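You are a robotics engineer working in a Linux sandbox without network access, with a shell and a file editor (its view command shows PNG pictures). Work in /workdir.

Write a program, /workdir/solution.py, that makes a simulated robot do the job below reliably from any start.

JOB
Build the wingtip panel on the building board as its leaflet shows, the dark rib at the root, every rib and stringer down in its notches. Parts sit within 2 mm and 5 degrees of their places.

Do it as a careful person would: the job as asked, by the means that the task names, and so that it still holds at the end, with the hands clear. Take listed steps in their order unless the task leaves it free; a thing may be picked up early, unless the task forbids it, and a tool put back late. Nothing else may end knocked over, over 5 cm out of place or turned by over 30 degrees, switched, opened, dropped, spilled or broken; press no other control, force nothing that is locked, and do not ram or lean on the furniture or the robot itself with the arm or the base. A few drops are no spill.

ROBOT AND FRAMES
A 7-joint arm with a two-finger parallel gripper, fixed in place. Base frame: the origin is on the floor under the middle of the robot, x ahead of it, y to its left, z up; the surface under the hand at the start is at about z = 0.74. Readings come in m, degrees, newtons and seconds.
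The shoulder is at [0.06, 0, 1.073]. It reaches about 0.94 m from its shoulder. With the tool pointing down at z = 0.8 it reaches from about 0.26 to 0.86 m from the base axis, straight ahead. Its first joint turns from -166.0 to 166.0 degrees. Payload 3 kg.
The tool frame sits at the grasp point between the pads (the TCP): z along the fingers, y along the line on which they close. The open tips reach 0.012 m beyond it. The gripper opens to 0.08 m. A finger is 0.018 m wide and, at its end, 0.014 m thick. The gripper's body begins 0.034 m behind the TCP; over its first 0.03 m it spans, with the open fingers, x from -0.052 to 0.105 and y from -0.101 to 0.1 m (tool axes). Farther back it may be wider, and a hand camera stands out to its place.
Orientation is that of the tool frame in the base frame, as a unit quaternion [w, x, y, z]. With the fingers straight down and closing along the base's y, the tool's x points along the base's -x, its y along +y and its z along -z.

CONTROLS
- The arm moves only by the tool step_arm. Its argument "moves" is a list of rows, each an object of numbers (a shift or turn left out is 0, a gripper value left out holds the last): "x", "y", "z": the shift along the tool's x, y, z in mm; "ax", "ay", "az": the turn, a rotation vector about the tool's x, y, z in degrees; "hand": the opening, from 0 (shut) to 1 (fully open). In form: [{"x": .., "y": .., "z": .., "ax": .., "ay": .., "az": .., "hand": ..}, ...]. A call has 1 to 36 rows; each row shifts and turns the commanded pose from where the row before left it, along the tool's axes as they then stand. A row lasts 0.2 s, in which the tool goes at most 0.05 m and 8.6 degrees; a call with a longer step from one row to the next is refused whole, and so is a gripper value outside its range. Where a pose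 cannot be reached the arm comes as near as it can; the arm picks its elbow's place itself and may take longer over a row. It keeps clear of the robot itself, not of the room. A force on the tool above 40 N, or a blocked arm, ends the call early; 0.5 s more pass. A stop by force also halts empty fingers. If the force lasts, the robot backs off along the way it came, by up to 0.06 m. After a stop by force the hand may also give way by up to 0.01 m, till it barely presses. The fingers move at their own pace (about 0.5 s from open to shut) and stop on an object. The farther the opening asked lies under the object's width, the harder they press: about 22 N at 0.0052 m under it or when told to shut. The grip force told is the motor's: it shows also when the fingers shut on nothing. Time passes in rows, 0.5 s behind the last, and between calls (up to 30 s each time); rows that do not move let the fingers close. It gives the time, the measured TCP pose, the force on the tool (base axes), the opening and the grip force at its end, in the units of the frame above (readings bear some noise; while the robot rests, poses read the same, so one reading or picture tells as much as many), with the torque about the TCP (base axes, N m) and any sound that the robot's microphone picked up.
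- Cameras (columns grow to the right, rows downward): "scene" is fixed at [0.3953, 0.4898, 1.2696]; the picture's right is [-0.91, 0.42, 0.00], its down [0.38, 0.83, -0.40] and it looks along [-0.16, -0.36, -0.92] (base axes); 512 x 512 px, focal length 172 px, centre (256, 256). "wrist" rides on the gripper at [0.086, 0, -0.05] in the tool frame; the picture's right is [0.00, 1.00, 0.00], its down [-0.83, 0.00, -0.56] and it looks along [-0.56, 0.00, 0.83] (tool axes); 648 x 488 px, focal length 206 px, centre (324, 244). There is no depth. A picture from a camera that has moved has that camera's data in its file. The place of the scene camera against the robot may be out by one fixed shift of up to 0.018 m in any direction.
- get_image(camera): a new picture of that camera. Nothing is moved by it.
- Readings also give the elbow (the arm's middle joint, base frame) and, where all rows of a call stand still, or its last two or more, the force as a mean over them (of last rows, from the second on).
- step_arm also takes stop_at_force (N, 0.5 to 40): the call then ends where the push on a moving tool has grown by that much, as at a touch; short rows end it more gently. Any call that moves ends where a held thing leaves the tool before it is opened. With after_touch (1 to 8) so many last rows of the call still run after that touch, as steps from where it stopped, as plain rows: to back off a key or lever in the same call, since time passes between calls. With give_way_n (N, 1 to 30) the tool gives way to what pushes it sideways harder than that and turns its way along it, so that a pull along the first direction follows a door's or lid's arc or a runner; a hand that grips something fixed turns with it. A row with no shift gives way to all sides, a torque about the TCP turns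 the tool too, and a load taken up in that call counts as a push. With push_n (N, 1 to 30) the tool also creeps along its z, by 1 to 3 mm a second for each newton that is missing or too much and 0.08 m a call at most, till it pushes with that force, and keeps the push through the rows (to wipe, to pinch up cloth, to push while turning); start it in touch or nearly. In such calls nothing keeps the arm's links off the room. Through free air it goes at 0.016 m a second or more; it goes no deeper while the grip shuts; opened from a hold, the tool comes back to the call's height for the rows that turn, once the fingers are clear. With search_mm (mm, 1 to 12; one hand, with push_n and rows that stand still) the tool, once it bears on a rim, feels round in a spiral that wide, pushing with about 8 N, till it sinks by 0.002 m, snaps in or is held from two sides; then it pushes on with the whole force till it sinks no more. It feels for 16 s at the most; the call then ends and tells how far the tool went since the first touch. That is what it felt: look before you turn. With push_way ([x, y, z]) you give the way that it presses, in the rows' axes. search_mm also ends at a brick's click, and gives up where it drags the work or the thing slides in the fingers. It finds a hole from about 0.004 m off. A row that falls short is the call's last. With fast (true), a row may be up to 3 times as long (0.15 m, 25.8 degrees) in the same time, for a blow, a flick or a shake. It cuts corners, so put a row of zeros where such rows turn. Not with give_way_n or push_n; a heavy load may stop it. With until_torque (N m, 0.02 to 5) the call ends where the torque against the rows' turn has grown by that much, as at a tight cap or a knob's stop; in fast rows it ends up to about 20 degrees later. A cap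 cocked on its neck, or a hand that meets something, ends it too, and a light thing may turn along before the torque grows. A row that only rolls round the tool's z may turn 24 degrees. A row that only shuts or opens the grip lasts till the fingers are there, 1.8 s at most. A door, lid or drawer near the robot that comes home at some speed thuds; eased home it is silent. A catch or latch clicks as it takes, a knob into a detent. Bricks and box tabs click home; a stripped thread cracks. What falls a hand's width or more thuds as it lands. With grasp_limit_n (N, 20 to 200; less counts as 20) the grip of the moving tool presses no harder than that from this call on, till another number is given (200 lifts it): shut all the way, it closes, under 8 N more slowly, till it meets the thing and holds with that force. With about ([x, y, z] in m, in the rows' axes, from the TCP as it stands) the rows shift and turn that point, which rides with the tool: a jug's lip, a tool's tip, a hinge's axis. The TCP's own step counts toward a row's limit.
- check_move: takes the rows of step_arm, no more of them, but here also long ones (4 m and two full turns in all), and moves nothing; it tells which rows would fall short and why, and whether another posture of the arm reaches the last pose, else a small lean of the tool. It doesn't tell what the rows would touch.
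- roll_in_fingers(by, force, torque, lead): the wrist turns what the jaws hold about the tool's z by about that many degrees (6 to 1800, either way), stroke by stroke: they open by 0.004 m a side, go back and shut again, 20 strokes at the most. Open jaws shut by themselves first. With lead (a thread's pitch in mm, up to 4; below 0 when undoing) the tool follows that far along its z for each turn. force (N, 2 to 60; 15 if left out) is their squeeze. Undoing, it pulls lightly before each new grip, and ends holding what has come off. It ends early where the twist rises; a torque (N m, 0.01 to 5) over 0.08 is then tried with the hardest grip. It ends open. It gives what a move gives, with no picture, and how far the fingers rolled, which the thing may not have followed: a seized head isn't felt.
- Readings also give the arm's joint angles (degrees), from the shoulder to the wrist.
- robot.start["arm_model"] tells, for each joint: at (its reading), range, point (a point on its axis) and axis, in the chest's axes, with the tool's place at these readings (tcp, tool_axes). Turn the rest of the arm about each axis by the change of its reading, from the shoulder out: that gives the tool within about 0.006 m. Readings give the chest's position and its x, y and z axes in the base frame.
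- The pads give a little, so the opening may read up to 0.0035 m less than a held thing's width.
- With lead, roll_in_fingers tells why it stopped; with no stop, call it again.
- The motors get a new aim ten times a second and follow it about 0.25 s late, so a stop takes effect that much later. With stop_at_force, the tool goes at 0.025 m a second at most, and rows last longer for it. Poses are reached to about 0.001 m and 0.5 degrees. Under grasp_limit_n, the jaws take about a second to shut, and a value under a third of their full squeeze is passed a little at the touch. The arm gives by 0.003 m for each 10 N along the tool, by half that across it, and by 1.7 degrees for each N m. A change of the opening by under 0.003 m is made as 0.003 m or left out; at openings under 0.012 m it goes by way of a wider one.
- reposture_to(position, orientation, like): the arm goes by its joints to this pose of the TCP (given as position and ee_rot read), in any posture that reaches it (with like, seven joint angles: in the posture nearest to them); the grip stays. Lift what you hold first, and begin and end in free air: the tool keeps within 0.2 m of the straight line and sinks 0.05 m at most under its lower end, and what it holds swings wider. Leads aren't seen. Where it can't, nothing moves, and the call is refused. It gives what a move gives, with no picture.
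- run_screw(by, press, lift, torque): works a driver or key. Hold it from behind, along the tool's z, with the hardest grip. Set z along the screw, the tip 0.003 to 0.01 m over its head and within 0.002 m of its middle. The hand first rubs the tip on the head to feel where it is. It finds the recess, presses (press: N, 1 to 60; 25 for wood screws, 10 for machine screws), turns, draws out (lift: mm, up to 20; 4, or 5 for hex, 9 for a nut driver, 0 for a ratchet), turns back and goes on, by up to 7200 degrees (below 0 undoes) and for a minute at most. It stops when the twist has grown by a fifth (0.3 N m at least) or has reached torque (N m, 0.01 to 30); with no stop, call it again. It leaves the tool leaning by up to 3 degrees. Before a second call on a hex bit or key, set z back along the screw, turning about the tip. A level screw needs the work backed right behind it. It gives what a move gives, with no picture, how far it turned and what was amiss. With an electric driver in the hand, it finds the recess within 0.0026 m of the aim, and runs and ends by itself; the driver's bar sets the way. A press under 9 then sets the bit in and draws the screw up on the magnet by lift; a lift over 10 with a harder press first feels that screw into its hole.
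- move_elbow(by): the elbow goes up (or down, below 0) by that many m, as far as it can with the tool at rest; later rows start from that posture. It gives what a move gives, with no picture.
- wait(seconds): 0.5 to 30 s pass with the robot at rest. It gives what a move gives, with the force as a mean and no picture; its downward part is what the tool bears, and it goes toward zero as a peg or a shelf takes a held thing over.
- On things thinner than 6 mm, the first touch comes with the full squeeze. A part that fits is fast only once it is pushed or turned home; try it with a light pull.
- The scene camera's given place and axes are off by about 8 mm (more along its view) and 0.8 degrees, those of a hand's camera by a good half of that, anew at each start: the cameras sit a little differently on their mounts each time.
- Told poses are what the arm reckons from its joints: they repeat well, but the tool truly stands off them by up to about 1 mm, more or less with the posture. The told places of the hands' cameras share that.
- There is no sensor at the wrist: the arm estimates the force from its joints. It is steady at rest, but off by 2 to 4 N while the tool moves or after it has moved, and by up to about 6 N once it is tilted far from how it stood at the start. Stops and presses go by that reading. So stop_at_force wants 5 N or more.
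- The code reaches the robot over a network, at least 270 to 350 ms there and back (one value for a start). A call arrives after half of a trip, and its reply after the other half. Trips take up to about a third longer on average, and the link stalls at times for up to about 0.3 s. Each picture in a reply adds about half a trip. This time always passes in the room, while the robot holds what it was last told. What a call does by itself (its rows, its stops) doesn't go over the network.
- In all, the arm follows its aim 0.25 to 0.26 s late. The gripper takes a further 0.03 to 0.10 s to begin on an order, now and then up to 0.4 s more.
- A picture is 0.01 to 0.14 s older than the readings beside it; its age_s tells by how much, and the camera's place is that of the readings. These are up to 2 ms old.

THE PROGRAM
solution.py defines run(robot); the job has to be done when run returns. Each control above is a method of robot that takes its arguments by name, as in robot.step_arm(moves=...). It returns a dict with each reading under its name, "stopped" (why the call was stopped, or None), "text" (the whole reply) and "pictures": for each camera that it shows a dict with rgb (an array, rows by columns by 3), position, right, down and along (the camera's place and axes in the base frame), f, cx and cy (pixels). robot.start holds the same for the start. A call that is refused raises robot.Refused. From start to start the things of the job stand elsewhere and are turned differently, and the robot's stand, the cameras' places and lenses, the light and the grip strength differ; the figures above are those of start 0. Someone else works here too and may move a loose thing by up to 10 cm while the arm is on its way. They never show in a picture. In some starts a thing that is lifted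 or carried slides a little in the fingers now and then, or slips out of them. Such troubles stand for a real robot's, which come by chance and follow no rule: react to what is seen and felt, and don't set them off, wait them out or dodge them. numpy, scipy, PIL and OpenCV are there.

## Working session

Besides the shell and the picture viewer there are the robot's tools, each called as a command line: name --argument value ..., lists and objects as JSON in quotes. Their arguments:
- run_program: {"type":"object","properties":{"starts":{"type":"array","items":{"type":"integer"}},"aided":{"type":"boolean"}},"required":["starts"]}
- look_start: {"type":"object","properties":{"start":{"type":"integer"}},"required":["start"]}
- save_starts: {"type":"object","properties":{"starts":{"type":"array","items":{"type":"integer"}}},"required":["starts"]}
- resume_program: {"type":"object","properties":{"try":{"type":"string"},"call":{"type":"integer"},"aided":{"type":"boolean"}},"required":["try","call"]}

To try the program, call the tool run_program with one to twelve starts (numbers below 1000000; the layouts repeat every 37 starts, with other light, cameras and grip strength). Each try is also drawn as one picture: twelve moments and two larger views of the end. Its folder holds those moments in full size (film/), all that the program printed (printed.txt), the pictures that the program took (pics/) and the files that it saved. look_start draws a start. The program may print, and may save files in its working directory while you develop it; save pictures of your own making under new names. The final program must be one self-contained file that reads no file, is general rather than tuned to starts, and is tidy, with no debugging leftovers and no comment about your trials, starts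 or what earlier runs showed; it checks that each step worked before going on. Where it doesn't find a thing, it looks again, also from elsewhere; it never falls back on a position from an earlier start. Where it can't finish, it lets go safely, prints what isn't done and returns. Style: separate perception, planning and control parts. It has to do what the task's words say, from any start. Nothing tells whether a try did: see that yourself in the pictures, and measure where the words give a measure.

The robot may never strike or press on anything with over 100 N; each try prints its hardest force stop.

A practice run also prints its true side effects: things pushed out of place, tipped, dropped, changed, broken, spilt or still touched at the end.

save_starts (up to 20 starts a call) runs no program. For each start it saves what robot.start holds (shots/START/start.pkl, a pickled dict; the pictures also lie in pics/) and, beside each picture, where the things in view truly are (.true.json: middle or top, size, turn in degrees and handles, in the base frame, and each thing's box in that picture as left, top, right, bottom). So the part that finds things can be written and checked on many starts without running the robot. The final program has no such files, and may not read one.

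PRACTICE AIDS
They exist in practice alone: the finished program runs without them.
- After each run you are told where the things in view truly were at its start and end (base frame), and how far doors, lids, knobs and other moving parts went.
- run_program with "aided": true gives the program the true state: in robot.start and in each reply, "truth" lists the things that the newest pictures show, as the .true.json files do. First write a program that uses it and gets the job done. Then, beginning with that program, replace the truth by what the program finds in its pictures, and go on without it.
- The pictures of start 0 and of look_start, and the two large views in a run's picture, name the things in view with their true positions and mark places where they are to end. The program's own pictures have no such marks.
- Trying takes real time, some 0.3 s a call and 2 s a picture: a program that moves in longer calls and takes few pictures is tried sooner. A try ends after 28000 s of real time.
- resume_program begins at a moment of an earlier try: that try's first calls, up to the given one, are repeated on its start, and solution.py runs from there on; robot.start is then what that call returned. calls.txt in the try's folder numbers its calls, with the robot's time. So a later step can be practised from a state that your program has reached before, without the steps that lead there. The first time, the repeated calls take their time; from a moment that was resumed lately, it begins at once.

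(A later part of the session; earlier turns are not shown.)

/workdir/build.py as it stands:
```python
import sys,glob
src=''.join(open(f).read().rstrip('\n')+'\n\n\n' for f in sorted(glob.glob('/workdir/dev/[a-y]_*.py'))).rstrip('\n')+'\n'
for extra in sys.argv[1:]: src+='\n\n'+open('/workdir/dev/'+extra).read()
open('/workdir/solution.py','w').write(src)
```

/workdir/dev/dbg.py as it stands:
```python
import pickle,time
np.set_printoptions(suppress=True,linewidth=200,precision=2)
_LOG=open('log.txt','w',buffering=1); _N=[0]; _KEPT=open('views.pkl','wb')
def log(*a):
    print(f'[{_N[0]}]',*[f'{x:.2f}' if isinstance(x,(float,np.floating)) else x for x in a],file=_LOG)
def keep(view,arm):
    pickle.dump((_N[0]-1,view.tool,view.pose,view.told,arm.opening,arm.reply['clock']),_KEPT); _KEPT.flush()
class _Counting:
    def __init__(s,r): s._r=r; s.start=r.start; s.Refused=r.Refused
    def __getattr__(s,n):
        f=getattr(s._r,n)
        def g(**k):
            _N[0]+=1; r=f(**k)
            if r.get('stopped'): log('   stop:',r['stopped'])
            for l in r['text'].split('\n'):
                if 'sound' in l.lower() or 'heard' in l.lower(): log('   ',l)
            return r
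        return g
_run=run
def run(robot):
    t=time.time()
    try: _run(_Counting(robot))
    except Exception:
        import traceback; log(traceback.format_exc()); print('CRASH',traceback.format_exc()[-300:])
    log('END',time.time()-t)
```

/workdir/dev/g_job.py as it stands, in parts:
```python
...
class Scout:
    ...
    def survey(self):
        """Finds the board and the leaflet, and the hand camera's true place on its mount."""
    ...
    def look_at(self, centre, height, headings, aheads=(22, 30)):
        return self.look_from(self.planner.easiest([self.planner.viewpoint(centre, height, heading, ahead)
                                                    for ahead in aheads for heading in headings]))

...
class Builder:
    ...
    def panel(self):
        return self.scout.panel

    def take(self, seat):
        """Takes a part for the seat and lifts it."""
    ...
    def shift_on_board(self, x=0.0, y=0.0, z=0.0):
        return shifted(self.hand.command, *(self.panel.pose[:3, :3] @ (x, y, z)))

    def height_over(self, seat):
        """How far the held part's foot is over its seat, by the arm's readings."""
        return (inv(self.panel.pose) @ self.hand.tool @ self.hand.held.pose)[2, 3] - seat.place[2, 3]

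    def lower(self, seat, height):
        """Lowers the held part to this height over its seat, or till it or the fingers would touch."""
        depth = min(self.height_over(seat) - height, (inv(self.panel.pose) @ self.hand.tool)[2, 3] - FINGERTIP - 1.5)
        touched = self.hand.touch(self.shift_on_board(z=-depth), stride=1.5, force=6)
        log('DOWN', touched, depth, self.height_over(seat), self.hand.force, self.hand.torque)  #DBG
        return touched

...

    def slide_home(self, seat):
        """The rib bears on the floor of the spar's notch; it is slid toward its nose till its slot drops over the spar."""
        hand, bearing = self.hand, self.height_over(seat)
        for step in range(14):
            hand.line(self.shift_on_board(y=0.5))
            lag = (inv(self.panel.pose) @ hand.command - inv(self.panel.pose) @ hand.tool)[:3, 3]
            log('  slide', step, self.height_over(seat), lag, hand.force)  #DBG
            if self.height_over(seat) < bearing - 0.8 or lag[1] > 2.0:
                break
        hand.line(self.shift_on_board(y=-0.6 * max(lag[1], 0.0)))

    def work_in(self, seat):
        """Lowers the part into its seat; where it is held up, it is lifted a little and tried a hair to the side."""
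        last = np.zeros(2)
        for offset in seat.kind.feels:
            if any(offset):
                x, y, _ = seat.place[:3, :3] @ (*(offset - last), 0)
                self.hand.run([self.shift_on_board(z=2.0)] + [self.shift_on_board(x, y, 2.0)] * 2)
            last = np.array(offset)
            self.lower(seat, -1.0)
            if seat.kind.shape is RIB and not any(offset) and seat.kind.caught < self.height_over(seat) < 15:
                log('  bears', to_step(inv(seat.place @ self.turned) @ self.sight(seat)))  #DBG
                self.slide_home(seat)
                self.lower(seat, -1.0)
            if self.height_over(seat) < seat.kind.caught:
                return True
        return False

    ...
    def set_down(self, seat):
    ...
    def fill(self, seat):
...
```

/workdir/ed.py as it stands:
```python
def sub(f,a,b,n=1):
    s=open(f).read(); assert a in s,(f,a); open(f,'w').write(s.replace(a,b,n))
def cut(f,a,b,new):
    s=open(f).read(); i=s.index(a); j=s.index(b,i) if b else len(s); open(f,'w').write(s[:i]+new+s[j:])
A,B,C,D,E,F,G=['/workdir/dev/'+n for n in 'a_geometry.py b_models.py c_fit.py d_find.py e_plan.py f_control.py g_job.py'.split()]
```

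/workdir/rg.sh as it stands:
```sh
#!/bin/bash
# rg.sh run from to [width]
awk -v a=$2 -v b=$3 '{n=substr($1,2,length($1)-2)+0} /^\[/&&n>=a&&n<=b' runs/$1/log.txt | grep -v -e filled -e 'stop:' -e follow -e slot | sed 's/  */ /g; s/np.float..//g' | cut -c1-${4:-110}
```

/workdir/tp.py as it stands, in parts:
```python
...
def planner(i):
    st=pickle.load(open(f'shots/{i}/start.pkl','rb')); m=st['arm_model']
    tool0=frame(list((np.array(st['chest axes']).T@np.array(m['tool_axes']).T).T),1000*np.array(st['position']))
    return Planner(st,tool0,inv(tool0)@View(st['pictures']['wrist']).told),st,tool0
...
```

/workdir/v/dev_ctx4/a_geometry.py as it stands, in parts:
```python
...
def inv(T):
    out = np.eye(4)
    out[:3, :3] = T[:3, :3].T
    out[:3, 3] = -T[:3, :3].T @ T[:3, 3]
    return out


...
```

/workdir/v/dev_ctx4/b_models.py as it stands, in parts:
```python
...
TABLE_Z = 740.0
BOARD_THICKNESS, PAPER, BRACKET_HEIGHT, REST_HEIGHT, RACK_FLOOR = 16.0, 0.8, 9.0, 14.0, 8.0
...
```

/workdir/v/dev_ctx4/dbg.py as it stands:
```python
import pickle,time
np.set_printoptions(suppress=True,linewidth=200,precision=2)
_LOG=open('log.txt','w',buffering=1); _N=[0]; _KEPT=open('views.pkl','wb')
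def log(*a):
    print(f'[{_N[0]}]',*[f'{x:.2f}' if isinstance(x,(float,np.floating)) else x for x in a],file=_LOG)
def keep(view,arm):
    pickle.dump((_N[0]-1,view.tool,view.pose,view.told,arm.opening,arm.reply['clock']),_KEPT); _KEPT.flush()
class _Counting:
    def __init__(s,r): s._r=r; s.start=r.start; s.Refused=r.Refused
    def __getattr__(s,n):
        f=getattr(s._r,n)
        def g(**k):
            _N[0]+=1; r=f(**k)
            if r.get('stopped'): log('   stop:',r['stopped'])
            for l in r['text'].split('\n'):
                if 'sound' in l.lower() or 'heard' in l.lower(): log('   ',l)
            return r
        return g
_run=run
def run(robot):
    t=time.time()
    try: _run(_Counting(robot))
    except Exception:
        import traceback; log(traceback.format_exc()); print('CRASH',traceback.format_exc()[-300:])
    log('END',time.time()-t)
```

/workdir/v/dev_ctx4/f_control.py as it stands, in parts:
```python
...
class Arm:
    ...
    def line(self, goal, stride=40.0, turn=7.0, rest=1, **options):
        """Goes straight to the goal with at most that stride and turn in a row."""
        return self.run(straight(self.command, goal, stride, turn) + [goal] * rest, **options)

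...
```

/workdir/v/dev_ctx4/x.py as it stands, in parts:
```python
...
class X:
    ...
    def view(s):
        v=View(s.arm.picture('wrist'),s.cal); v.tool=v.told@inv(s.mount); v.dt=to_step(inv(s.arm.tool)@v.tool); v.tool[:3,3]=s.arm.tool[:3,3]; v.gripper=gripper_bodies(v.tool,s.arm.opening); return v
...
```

```bash
cd /workdir && cat > p2.py <<'E'
from ed import *
cut(G,'    def slide_home(self, seat):','    def work_in(self, seat):','''    def slide_home(self, seat):
        """The rib bears on the floor of the spar's notch; it is slid toward its nose till its slot drops over the spar."""
        hand, bearing = self.hand, self.height_over(seat)
        hand.line(self.shift_on_board(z=-1.8))
        for step in range(14):
            lag = (inv(self.panel.pose) @ hand.command - inv(self.panel.pose) @ hand.tool)[:3, 3]
            log('  slide', step, self.height_over(seat), lag, hand.force)  #DBG
            if lag[2] > -0.5 or lag[1] > 1.6:
                break
            hand.run([self.shift_on_board(y=0.25, z=1.0)] + [self.shift_on_board(y=0.5)] * 2)
        hand.command = self.shift_on_board(y=-lag[1])

''')
E
python3 p2.py; python3 build.py dbg.py
```

```text
(no output)
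```

resume_program --try "024_start12" --call 1

```text
start 12: the program ran to its end; ended at 1 s after 0 calls; force stops 0; side effects: none; picture: runs/025_start12/film.png
truly, at the start (base frame, m): building board middle [0.388, 0.439, 0.752], turned 142.0 degrees; leading edge strip middle [0.627, 0.285, 0.763], turned 53.0 degrees; trailing edge strip middle [0.663, 0.258, 0.759], turned 53.0 degrees; slotted spar middle [0.749, 0.193, 0.765], turned 53.0 degrees; dark root rib middle [0.253, 0.744, 0.763], turned -41.0 degrees; wing rib middle [0.202, 0.789, 0.763], turned -41.0 degrees; wing rib middle [0.177, 0.812, 0.763], turned -41.0 degrees; wing rib middle [0.228, 0.767, 0.763], turned -41.0 degrees; wing rib middle [0.279, 0.722, 0.763], turned -41.0 degrees; wing rib middle [0.304, 0.699, 0.763], turned -41.0 degrees; square stringer middle [0.695, 0.234, 0.757], turned 53.0 degrees; square stringer middle [0.722, 0.214, 0.757], turned 53.0 degrees
truly, at the end (base frame, m): building board middle [0.388, 0.439, 0.752], turned 142.0 degrees; leading edge strip middle [0.627, 0.285, 0.763], turned 53.0 degrees; trailing edge strip middle [0.663, 0.258, 0.759], turned 53.0 degrees; slotted spar middle [0.749, 0.193, 0.765], turned 53.0 degrees; dark root rib middle [0.253, 0.744, 0.763], turned -41.0 degrees; wing rib middle [0.202, 0.789, 0.763], turned -41.0 degrees; wing rib middle [0.177, 0.812, 0.763], turned -41.0 degrees; wing rib middle [0.228, 0.767, 0.763], turned -41.0 degrees; wing rib middle [0.279, 0.722, 0.763], turned -41.0 degrees; wing rib middle [0.304, 0.699, 0.763], turned -41.0 degrees; square stringer middle [0.695, 0.234, 0.757], turned 53.0 degrees; square stringer middle [0.722, 0.214, 0.757], turned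 53.0 degrees
CRASH  line 1147, in __init__
    self.camera = HandCamera(self)
                  ~~~~~~~~~~^^^^^^
  File "solution.py", line 847, in __init__
    self.mount = inv(arm.tool) @ View(arm.reply["pictures"]["wrist"]).told
                                      ~~~~~~~~~~~~~~~~~~~~~^^^^^^^^^
KeyError: 'wrist'
```

run_program --starts '[1,12,16,18]'

```text
start 1: the program ran to its end; ended at 508 s after 336 calls; force stops 0; side effects: none; picture: runs/026_start1/film.png
truly, at the start (base frame, m): building board middle [0.363, 0.396, 0.752], turned -39.0 degrees; leading edge strip middle [0.536, 0.181, 0.763], turned 56.0 degrees; trailing edge strip middle [0.573, 0.156, 0.759], turned 56.0 degrees; slotted spar middle [0.743, 0.109, 0.751], turned -138.0 degrees; dark root rib middle [0.124, 0.639, 0.763], turned -76.0 degrees; wing rib middle [0.108, 0.705, 0.763], turned -76.0 degrees; wing rib middle [0.1, 0.738, 0.763], turned -76.0 degrees; wing rib middle [0.116, 0.672, 0.763], turned -76.0 degrees; wing rib middle [0.132, 0.606, 0.763], turned -76.0 degrees; wing rib middle [0.14, 0.573, 0.763], turned -76.0 degrees; square stringer middle [0.607, 0.134, 0.757], turned 56.0 degrees; square stringer middle [0.634, 0.116, 0.757], turned 56.0 degrees; leaflet middle [0.553, 0.594, 0.873], turned -45.0 degrees; rib holder middle [0.12, 0.655, 0.747], turned -76.0 degrees
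truly, at the end (base frame, m): building board middle [0.363, 0.396, 0.752], turned -39.0 degrees; leading edge strip middle [0.409, 0.454, 0.765], turned -39.0 degrees; trailing edge strip middle [0.316, 0.339, 0.761], turned -39.0 degrees; slotted spar middle [0.375, 0.412, 0.767], turned -39.0 degrees; dark root rib middle [0.255, 0.485, 0.771], turned -39.0 degrees; wing rib middle [0.385, 0.38, 0.771], turned -39.0 degrees; wing rib middle [0.429, 0.344, 0.771], turned -39.0 degrees; wing rib middle [0.298, 0.45, 0.771], turned -39.0 degrees; wing rib middle [0.472, 0.309, 0.771], turned -39.0 degrees; wing rib middle [0.342, 0.415, 0.771], turned -39.0 degrees; square stringer middle [0.35, 0.381, 0.775], turned 141.0 degrees; square stringer middle [0.391, 0.431, 0.781], turned 141.0 degrees; leaflet middle [0.553, 0.594, 0.873], turned -45.0 degrees; rib holder middle [0.12, 0.655, 0.747], turned -76.0 degrees
the stringer is no longer where it was seen
the panel is built

start 12: the program ran to its end; ended at 570 s after 353 calls; force stops 0; side effects: none; picture: runs/026_start12/film.png
truly, at the start (base frame, m): building board middle [0.388, 0.439, 0.752], turned 142.0 degrees; leading edge strip middle [0.627, 0.285, 0.763], turned 53.0 degrees; trailing edge strip middle [0.663, 0.258, 0.759], turned 53.0 degrees; slotted spar middle [0.749, 0.193, 0.765], turned 53.0 degrees; dark root rib middle [0.253, 0.744, 0.763], turned -41.0 degrees; wing rib middle [0.202, 0.789, 0.763], turned -41.0 degrees; wing rib middle [0.177, 0.812, 0.763], turned -41.0 degrees; wing rib middle [0.228, 0.767, 0.763], turned -41.0 degrees; wing rib middle [0.279, 0.722, 0.763], turned -41.0 degrees; wing rib middle [0.304, 0.699, 0.763], turned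 -41.0 degrees; square stringer middle [0.695, 0.234, 0.757], turned 53.0 degrees; square stringer middle [0.722, 0.214, 0.757], turned 53.0 degrees
truly, at the end (base frame, m): building board middle [0.388, 0.439, 0.752], turned 142.0 degrees; leading edge strip middle [0.342, 0.381, 0.765], turned 142.0 degrees; trailing edge strip middle [0.434, 0.497, 0.761], turned 142.0 degrees; slotted spar middle [0.376, 0.424, 0.767], turned 142.0 degrees; dark root rib middle [0.497, 0.352, 0.771], turned 142.0 degrees; wing rib middle [0.41, 0.421, 0.771], turned 142.0 degrees; wing rib middle [0.278, 0.525, 0.771], turned 142.0 degrees; wing rib middle [0.322, 0.491, 0.771], turned 141.0 degrees; wing rib middle [0.366, 0.456, 0.771], turned 142.0 degrees; wing rib middle [0.454, 0.387, 0.771], turned 142.0 degrees; square stringer middle [0.361, 0.404, 0.781], turned 142.0 degrees; square stringer middle [0.401, 0.455, 0.775], turned 142.0 degrees; leaflet middle [0.596, 0.639, 0.873], turned -45.0 degrees; strip rest middle [0.687, 0.24, 0.751], turned 53.0 degrees; rib holder middle [0.24, 0.756, 0.747], turned -41.0 degrees
the panel is built

start 16: the program ran to its end; ended at 524 s after 347 calls; force stops 0; side effects: none; picture: runs/026_start16/film.png
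truly, at the start (base frame, m): building board middle [0.368, 0.501, 0.752], turned -45.0 degrees; leading edge strip middle [0.638, 0.363, 0.763], turned -143.0 degrees; trailing edge strip middle [0.589, 0.267, 0.759], turned 38.0 degrees; slotted spar middle [0.657, 0.183, 0.765], turned 38.0 degrees; dark root rib middle [0.188, 0.753, 0.763], turned -35.0 degrees; wing rib middle [0.132, 0.791, 0.763], turned -35.0 degrees; wing rib middle [0.104, 0.811, 0.763], turned -35.0 degrees; wing rib middle [0.16, 0.772, 0.763], turned -35.0 degrees; wing rib middle [0.216, 0.733, 0.763], turned -35.0 degrees; wing rib middle [0.244, 0.714, 0.763], turned -35.0 degrees; square stringer middle [0.614, 0.236, 0.757], turned 38.0 degrees; square stringer middle [0.635, 0.21, 0.757], turned 38.0 degrees
truly, at the end (base frame, m): building board middle [0.368, 0.501, 0.752], turned -45.0 degrees; leading edge strip middle [0.42, 0.554, 0.765], turned -45.0 degrees; trailing edge strip middle [0.315, 0.449, 0.761], turned -45.0 degrees; slotted spar middle [0.381, 0.515, 0.767], turned 135.0 degrees; dark root rib middle [0.269, 0.601, 0.771], turned -45.0 degrees; wing rib middle [0.427, 0.443, 0.771], turned -45.0 degrees; wing rib middle [0.309, 0.561, 0.771], turned -45.0 degrees; wing rib middle [0.467, 0.403, 0.771], turned -45.0 degrees; wing rib middle [0.388, 0.482, 0.771], turned -45.0 degrees; wing rib middle [0.348, 0.522, 0.771], turned -45.0 degrees; square stringer middle [0.399, 0.533, 0.781], turned 135.0 degrees; square stringer middle [0.353, 0.487, 0.775], turned 135.0 degrees; leaflet middle [0.561, 0.674, 0.873], turned -45.0 degrees; rib holder middle [0.174, 0.762, 0.747], turned -35.0 degrees; strip rest middle [0.608, 0.244, 0.751], turned 38.0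 degrees
the panel is built

start 18: the program ran to its end; ended at 491 s after 317 calls; force stops 0; side effects: none; picture: runs/026_start18/film.png
truly, at the start (base frame, m): building board middle [0.44, 0.465, 0.752], turned -45.0 degrees; leading edge strip middle [0.586, 0.264, 0.763], turned 46.0 degrees; trailing edge strip middle [0.618, 0.233, 0.759], turned 46.0 degrees; slotted spar middle [0.725, 0.128, 0.751], turned 46.0 degrees; dark root rib middle [0.138, 0.616, 0.763], turned -82.0 degrees; wing rib middle [0.128, 0.683, 0.763], turned -82.0 degrees; wing rib middle [0.123, 0.717, 0.763], turned -82.0 degrees; wing rib middle [0.133, 0.649, 0.763], turned -82.0 degrees; wing rib middle [0.143, 0.582, 0.763], turned -82.0 degrees; wing rib middle [0.148, 0.549, 0.763], turned -82.0 degrees; square stringer middle [0.647, 0.205, 0.757], turned 46.0 degrees; square stringer middle [0.671, 0.182, 0.757], turned 46.0 degrees; leaflet middle [0.605, 0.63, 0.873], turned -46.0 degrees; rib holder middle [0.135, 0.633, 0.747], turned -82.0 degrees; strip rest middle [0.64, 0.212, 0.751], turned 46.0 degrees
truly, at the end (base frame, m): building board middle [0.44, 0.465, 0.752], turned -45.0 degrees; leading edge strip middle [0.492, 0.518, 0.765], turned -45.0 degrees; trailing edge strip middle [0.387, 0.412, 0.761], turned -45.0 degrees; slotted spar middle [0.454, 0.479, 0.767], turned 135.0 degrees; dark root rib middle [0.341, 0.565, 0.771], turned -45.0 degrees; wing rib middle [0.421, 0.485, 0.771], turned -45.0 degrees; wing rib middle [0.381, 0.525, 0.771], turned -45.0 degrees; wing rib middle [0.539, 0.367, 0.771], turned -45.0 degrees; wing rib middle [0.5, 0.406, 0.771], turned -45.0 degrees; wing rib middle [0.46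, 0.446, 0.771], turned -45.0 degrees; square stringer middle [0.425, 0.451, 0.775], turned 135.0 degrees; square stringer middle [0.471, 0.497, 0.781], turned 135.0 degrees; leaflet middle [0.605, 0.63, 0.873], turned -46.0 degrees; strip rest middle [0.64, 0.212, 0.751], turned 46.0 degrees; rib holder middle [0.135, 0.633, 0.747], turned -82.0 degrees
the panel is built
```

```bash
cd /workdir && python3 sm.py 026; cat > slides.py <<'E'
import sys,glob,re
def nums(s): return [float(x) for x in re.findall(r'-?\d+\.?\d*(?:e-?\d+)?',s)]
for f in sorted(glob.glob(f'/workdir/runs/{sys.argv[1]}_*/log.txt'),key=lambda f:int(f.split('start')[1].split('/')[0])):
    out=[];rib=False;last=None
    for l in open(f):
        b=l[l.find(']')+1:]
        if '=====' in l: rib='rib' in l
        if not rib: continue
        if ' slide ' in l: last=nums(b)
        if 'DOWN' in l:
            if last: out.append('s%d(%.1f,%.1f)'%(last[0],last[3],last[4])); last=None
            x=nums(b); out.append('%.0f'%x[1])
        if ' sits' in l: out.append('OK%.1f|'%nums(b)[2])
        if ' stuck' in l: out.append('STUCK|')
    print(f.split('/')[-2],' '.join(out))
E
python3 slides.py 026; grep -B3 -A8 "no longer" runs/026_start1/log.txt | cut -c1-140
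```

```text
026_start1 t1 l1 s1 d1 r1 r1 r1 r1 r1 s2 s0 s2 | max [0.7 0.7 0.4 2.1 0.4 0.3] sup 0.66 fol 0.65 | [307]the stringer is no longer where it was seen 
026_start12 t1 l1 s1 d1 r2 r2 r2 r2 r2 s3 s6! | max [0.5 0.7 0.7 1.1 0.3 0.3] sup 0.75 fol 0.63 | [289]slids(0,2,-1) [326]slids(1,2,-2) 
026_start16 t1 l1 s1 d1 r2 r1 r1 r2 r2 s2 s6! | max [0.5 0.5 0.6 1.7 0.2 0.3] sup 0.75 fol 0.62 | [286]slids(-0,4,-1) 
026_start18 t1 l1 s1 d1 r1 r1 r2 r2 r2 s2 s2 | max [0.3 0.5 0.5 0.8 0.1 0.1] sup 0.79 fol 0.72 |  
026_start1 -0 OK-1.2| 1 OK-1.0| 1 OK-1.5| 0 OK-1.7| 0 OK-1.7| -0 OK-2.3|
026_start12 1 OK-1.5| 11 s5(0.2,0.0) -0 OK0.5| 11 s3(0.4,-0.0) 0 OK-0.7| 10 s3(-0.1,-0.2) 0 OK-1.0| 11 s4(0.7,-0.0) 0 OK-0.2| 11 s5(0.4,0.6) 0 OK0.3|
026_start16 1 OK-1.1| 11 s2(-1.2,-0.5) 1 OK-0.3| 1 OK-1.6| 1 OK-0.9| 10 s1(-1.2,-0.3) 1 OK-0.6| 11 s4(0.2,-0.4) -0 OK0.3|
026_start18 1 OK-1.2| 1 OK-1.2| 0 OK-1.5| 11 s4(0.4,0.6) 0 OK0.3| 11 s5(-0.0,0.1) -0 OK0.7| 11 s3(0.9,-0.1) 0 OK0.2|
[305] ===== stringer at x 0, y 44 mm
[305] grip 0.03 [-63.   0.  13.  -0.  -0.   0.] [  0.   0.   0.   0.   0. 180.]
[307]   near [ 0.59  1.35  0.48 -0.36  0.02  0.02] 0.91 0.31 261.50
[307] SETBACK the stringer is no longer where it was seen
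[307] ===== stringer at x 0, y 44 mm
[311] scan [636.11 117.49 754.  ]
[311]   found stringer [634.02 116.38 754.72] 56.70 [ 0.02 -0.24] 0.87
[311] grip 0.03 [-63.   0.  13.  -0.  -0.   0.] [  0.   0.   0.   0.   0. 180.]
[313]   near [-0.29  0.35  0.23  0.01  0.05 -0.03] 0.94 0.68 206.00
[315]   down False [-0.49 -0.11  0.23 -0.22 -0.07 -0.2 ] [ 1.4 -1.   1.5]
[316]   shut 5.00 [ 1.2 -1.   1.3]
[318]   hold [ 0.12  0.38  0.    0.12 -0.    0.44] 0.94 0.74 5.00
```

```bash
cd /workdir && ./rg.sh 026_start12 262 345 120 | grep -v -e INSPECT -e ' hold' ; echo; ./rg.sh 026_start16 272 340 120 | grep -v -e INSPECT -e ' hold'
```

```text
[263] slid? 0.91 0.62 0.93 0.74 [-0.36 -0.21 0.77]
[263] align 1 [ 0.24 -0.09 -0.06 0.36 0.07 -0.27] 0.24 0.43
[265] slid? 0.92 0.64 0.93 0.78 [-0.38 -0.04 0.92]
[265] align 2 [-0.08 -0.06 0.16 0.38 0.09 -0.13] 0.08 0.22
[266] DOWN True 26.17 11.27 [-0.3 0.4 0.9] [-0.06 -0.11 0.07]
[267] slid? 0.92 0.65 0.94 0.79 [-0.33 -0.06 0.83]
[267] bears [-2.65 -0.02 11.39 0.32 0.08 -0.5 ]
[268] slide 0 11.19 [-0.51 0.87 -1.6 ] [-1. 0.3 4.7]
[269] slide 1 11.19 [-0.14 0.9 -1.6 ] [-0.2 0.9 3.8]
[270] slide 2 11.19 [-0.47 1.02 -1.6 ] [0.1 0.7 3.4]
[271] slide 3 11.10 [ 0.03 0.89 -1.5 ] [0. 2.7 3. ]
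[272] slide 4 11.20 [-0.24 0.92 -1.6 ] [0. 1.9 1.5]
[273] slide 5 9.00 [-0.22 0.42 0.6 ] [0. 2.2 0.1]
[274] DOWN True 10.00 0.50 [-1. 2.2 -0.3] [-0.13 -0.14 0.31]
[275] slid? 0.92 0.52 0.95 0.69 [-0.44 -0.17 1.11]
[275] sits (0, 0) [ 0.29 -0.01 0.5 0.27 0.09 -0.5 ]
[282] ===== stringer at x 0, y -21 mm
[282] grip 0.03 [-63. 0. 13. -0. -0. -0.] [0. 0. 0. 0. 0. 0.]
[284] near [ 0.37 0.63 0.18 -0. 0.02 0.01] 0.95 0.68 202.50
[286] down False [-0.12 0.58 0.49 -0.12 0.11 -0.23] [-1.8 0.9 1. ]
[287] shut 5.00 [-1.4 0.6 0.5]
[289] slid? 0.95 0.06 0.97 0.82 [ 0.37 2.19 -1. ]
[291] align 0 [ 0.29 0.13 13.85 -0.31 -0.06 -0.03] 0.29 0.21
[293] align 1 [-0.03 -0.41 0.24 -0.26 -0.04 -0.03] 0.03 0.50
[294] DOWN True 7.85 7.25 [-0.8 1.1 1.2] [-0.11 -0.01 -0.03]
[297] slid [-0.39 -0.36 6.44 -0.41 0.17 -0.01] [-0.5 0.3 1.4]
[299] DOWN True 7.54 6.32 [-0.2 0.4 -0.7] [0.01 0.09 0.04]
[301] DOWN True 9.06 1.56 [-0.5 1. 1.3] [-0.04 -0.02 0.01]
[302] sits (0, 0) [-0.81 0.65 1.53 -0.32 0.32 -0.05]
[309] ===== stringer at x 0, y 44 mm
[309] grip 0.03 [-63. -0. 13. 0. -0. 0.] [0. 0. 0. 0. 0. 0.]
[311] near [0.33 0.46 0.13 0. 0.01 0.01] 0.96 0.62 202.50
[313] down False [-0.67 0.2 0.83 -0.11 -0.04 0.07] [-0.4 2.1 0.6]
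[314] shut 5.00 [0. 2.8 0.3]
[318] align 0 [-0.53 1.05 13.08 0.17 0.07 0.26] 0.53 1.77
[320] align 1 [-0.2 -0.71 0.24 -0.15 0.3 -0.15] 0.20 1.11
[322] align 2 [ 0.01 0.25 0.08 -0.12 0.31 -0.03] 0.01 0.32
[323] DOWN True 7.73 6.30 [ 0.6 -0.4 2.5] [ 0.04 0.1 -0.14]
[326] slid? 0.83 0.39 0.93 0.74 [ 0.52 1.75 -1.91]
[326] slid [ 0.4 1.72 7.35 -0.41 -1.85 0.4 ] [0.2 0.8 3.1]
[328] DOWN True 8.39 7.29 [-0.9 -0.9 1.1] [0.14 0.04 0. ]
[330] DOWN True 9.78 7.27 [0.3 1.7 0.8] [-0.15 -0.02 -0.02]
[332] DOWN True 10.38 3.88 [-1.5 2.3 -1.2] [-0.3 -0.19 0.11]
[333] stuck (0, 0) [-0.04 0.89 3.96 -0.33 -1.74 0.24]
[335] align 0 [ 0.85 1.43 1.91 -0.22 -1.78 0.42] 0.93 2.59
[337] align 1 [-0.6 -0.42 0.58 -0.26 0.01 -0.07] 0.60 0.63
[339] align 2 [-0.3 0.24 -0.32 -0.25 0.02 -0.05] 0.30 0.39
[340] DOWN True 7.28 5.70 [-0.1 0. 0.2] [ 0.01 -0.06 0.01]
[343] slid [-0.09 -0.2 3.97 -0.43 0.06 -0.02] [0.2 0.9 0.5]
[345] DOWN False 5.19 0.55 [0.3 1.5 5.5] [-0.04 0.01 0.07]

[272] sits (0, 0) [ 0.28 -0.27 0.02 -0.23 -0.32 -0.13]
[279] ===== stringer at x 0, y -21 mm
[279] grip 0.03 [-63. -0. 13. 0. -0. -0.] [ 0. 0. 0. 0. 0. 180.]
[281] near [1.12 0.34 0.29 0.01 0.04 0.06] 0.94 0.75 206.00
[283] down False [-0.03 -0.26 0.31 -0.13 0.2 0.03] [-0.1 -0.6 0.9]
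[284] shut 4.90 [ 0.1 -0.7 1. ]
[286] slid? 0.87 0.00 0.94 0.75 [-0.35 3.6 -0.93]
[288] align 0 [-0.01 -0.67 13.78 -0.03 -0.19 -0.27] 0.01 1.40
[290] align 1 [ 0.3 0.46 0.37 0. -0.14 0.1 ] 0.30 0.74
[292] align 2 [-0.35 -0.52 0.02 0.01 -0.17 0.08] 0.35 0.75
[294] align 3 [ 0. 0.31 0.24 0.01 -0.15 0.1 ] 0.00 0.57
[295] DOWN True 7.65 7.83 [0.5 0.7 0.3] [ 0. -0.07 0.11]
[298] slid? 0.85 0.71 0.93 0.73 [-0.26 1.43 -1.79]
[298] slid [-0.17 -0.32 5.82 0.04 -0.11 0.07] [0.9 0.5 0.1]
[300] DOWN True 6.85 2.35 [-0.5 -1.3 0.9] [ 0.26 -0.15 0.05]
[301] slid? 0.85 0.75 0.93 0.75 [-0.57 1.21 -1.69]
[301] sits (0, 0) [-0.33 -0.04 2.3 0.02 -0.14 0.07]
[308] ===== stringer at x 0, y 44 mm
[308] grip 0.03 [-63. 0. 13. 0. -0. 0.] [ 0. 0. 0. 0. 0. 180.]
[310] near [ 0.76 0.13 0.2 0.01 0.01 -0.02] 0.96 0.75 207.00
[312] down False [-0.8 -0.01 -0.18 -0.19 0.09 -0.03] [-0.1 0. 0.6]
[313] shut 4.90 [ 0. -0.3 0.7]
[317] align 0 [-0.07 0.23 14.29 0.06 -0.08 -0.08] 0.07 0.45
[319] align 1 [-0.44 0.24 -0.12 0.04 -0.04 -0.08] 0.44 0.45
[320] DOWN True 7.31 5.17 [0.3 0. 0.7] [-0.08 -0.07 -0.22]
[323] slid [ 0.16 -0.73 4.24 0.24 -0.21 -0.03] [-0.4 -1.6 3.7]
[325] DOWN True 5.16 3.89 [-0.1 -0.9 1.6] [ 0.03 -0.11 -0.25]
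[327] DOWN True 6.39 4.19 [ 0.5 -0.4 1.4] [-0.01 -0.04 -0.34]
[329] DOWN True 6.79 3.99 [0.3 0.1 1.7] [-0.08 -0.06 -0.18]
[330] stuck (0, 0) [ 0.22 -0.87 4.05 0.24 -0.12 -0.02]
[332] align 0 [-0.01 -1.12 -0.42 0.24 -0.11 0.03] 0.01 1.21
[334] align 1 [ 0.33 -0.24 -0.3 0.25 -0.11 0.02] 0.33 0.28
[335] DOWN False 7.11 4.11 [0. 0.6 0.5] [-0.15 -0.08 -0.01]
[337] slid [-0.04 0.19 4.24 0.27 -0.18 -0.02] [-1.3 -0.5 0.3]
[339] DOWN False 5.05 -0.75 [-0.7 -0.5 0.3] [-0.07 -0.14 -0.03]
[340] sits (0, 0) [ 0.15 0.31 -0.44 0.26 -0.16 -0.08]
```

```bash
cd /workdir && cat > dev/dbg.py <<'E'
import pickle,time,os
np.set_printoptions(suppress=True,linewidth=200,precision=2)
_LOG=open('log.txt','w',buffering=1); _N=[0]; _KEPT=open('views.pkl','wb'); _DROP=[None]; _TRUTH={}; _B=[None]
def log(*a):
    print(f'[{_N[0]}]',*[f'{x:.2f}' if isinstance(x,(float,np.floating)) else x for x in a],file=_LOG)
def keep(view,arm):
    pickle.dump((_N[0]-1,view.tool,view.pose,view.told,arm.opening,arm.reply['clock']),_KEPT); _KEPT.flush()
def dump(b,**extra):
    s=b.scout
    pickle.dump(dict(start=b.hand.robot.start,correction=b.camera.correction,leaflet=b.planner.leaflet,board=s.panel.pose,filled=[x.filled for x in s.panel.seats],
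        loose=[(p.kind.name,p.pose,p.quality) for p in s.loose],leads=s.leads,command=b.hand.command,truth=_TRUTH.get('t'),rack=getattr(s,'rack',None) and s.rack.pose,**extra),open(f'state_{_N[0]}.pkl','wb'))
class _Counting:
    def __init__(s,r): s._r=r; s.start=r.start; s.Refused=r.Refused
    def __getattr__(s,n):
        f=getattr(s._r,n)
        def g(**k):
            _N[0]+=1
            if n=='step_arm' and _DROP[0] is not None and len(k['moves'])>=5 and 'stop_at_force' not in k:
                share,width=_DROP[0]; _DROP[0]=None
                rows=k['moves']; i=min(int(share*len(rows)),len(rows)-1)
                rows=[dict(r) for r in rows[:i+2]]; rows[i]['hand']=(width+10)/80
                f(moves=rows); _N[0]+=1
                r=dict(f(moves=[dict(hand=0)])); r['stopped']='injected drop'
            else: r=f(**k)
            if 'truth' in r: _TRUTH['t']=r['truth']
            if r.get('stopped'): log('   stop:',r['stopped'])
            for l in r['text'].split('\n'):
                if 'sound' in l.lower() or 'heard' in l.lower(): log('   ',l)
            return r
        return g
_run=run
def run(robot):
    t=time.time()
    try: _run(_Counting(robot))
    except Exception:
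        import traceback; log(traceback.format_exc()); print('CRASH',traceback.format_exc()[-300:])
    log('END',time.time()-t)
E
cat > dev/e8.py <<'E'
def run(robot):
    b=Builder(robot); b.scout.survey(); s=b.scout
    rng=np.random.default_rng(int(abs(robot.start['position'][1])*1e5)+SEED)
    plan=PLAN(rng)
    for seat,what in zip(b.panel.seats,plan):
        if what=='b': b.fill(seat)
        elif what=='d':
            try:
                log('=====',seat); b.take(seat); _DROP[0]=(min(rng.random()*1.1,0.999),seat.kind.width); b.set_down(seat)
            except Slip:
                P=b.hand.tool[:3,3].copy(); centre,bearing=np.array([*P[:2],TABLE_Z+REST_HEIGHT]),b.planner.bearing(P)
                ns=[]
                for h,turns in ((260,(0,30,-30)),(220,(70,50)),(220,(-70,-50))):
                    s.look_at(centre,h,bearing+np.array(turns)); ns.append(_N[0]-1)
                dump(b,kind=seat.kind.name,at=P,views=ns); log('DROPPED',seat.kind.name,P)
            except Setback as e: log('SETBACK',e)
E
cat > dev/e8a.py <<'E'
SEED=1
def PLAN(rng): return 'bbb'+''.join(rng.choice(['b','d'],6,p=[0.4,0.6]))+'d-'
E
python3 build.py e8a.py e8.py dbg.py
```

```text
(no output)
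```

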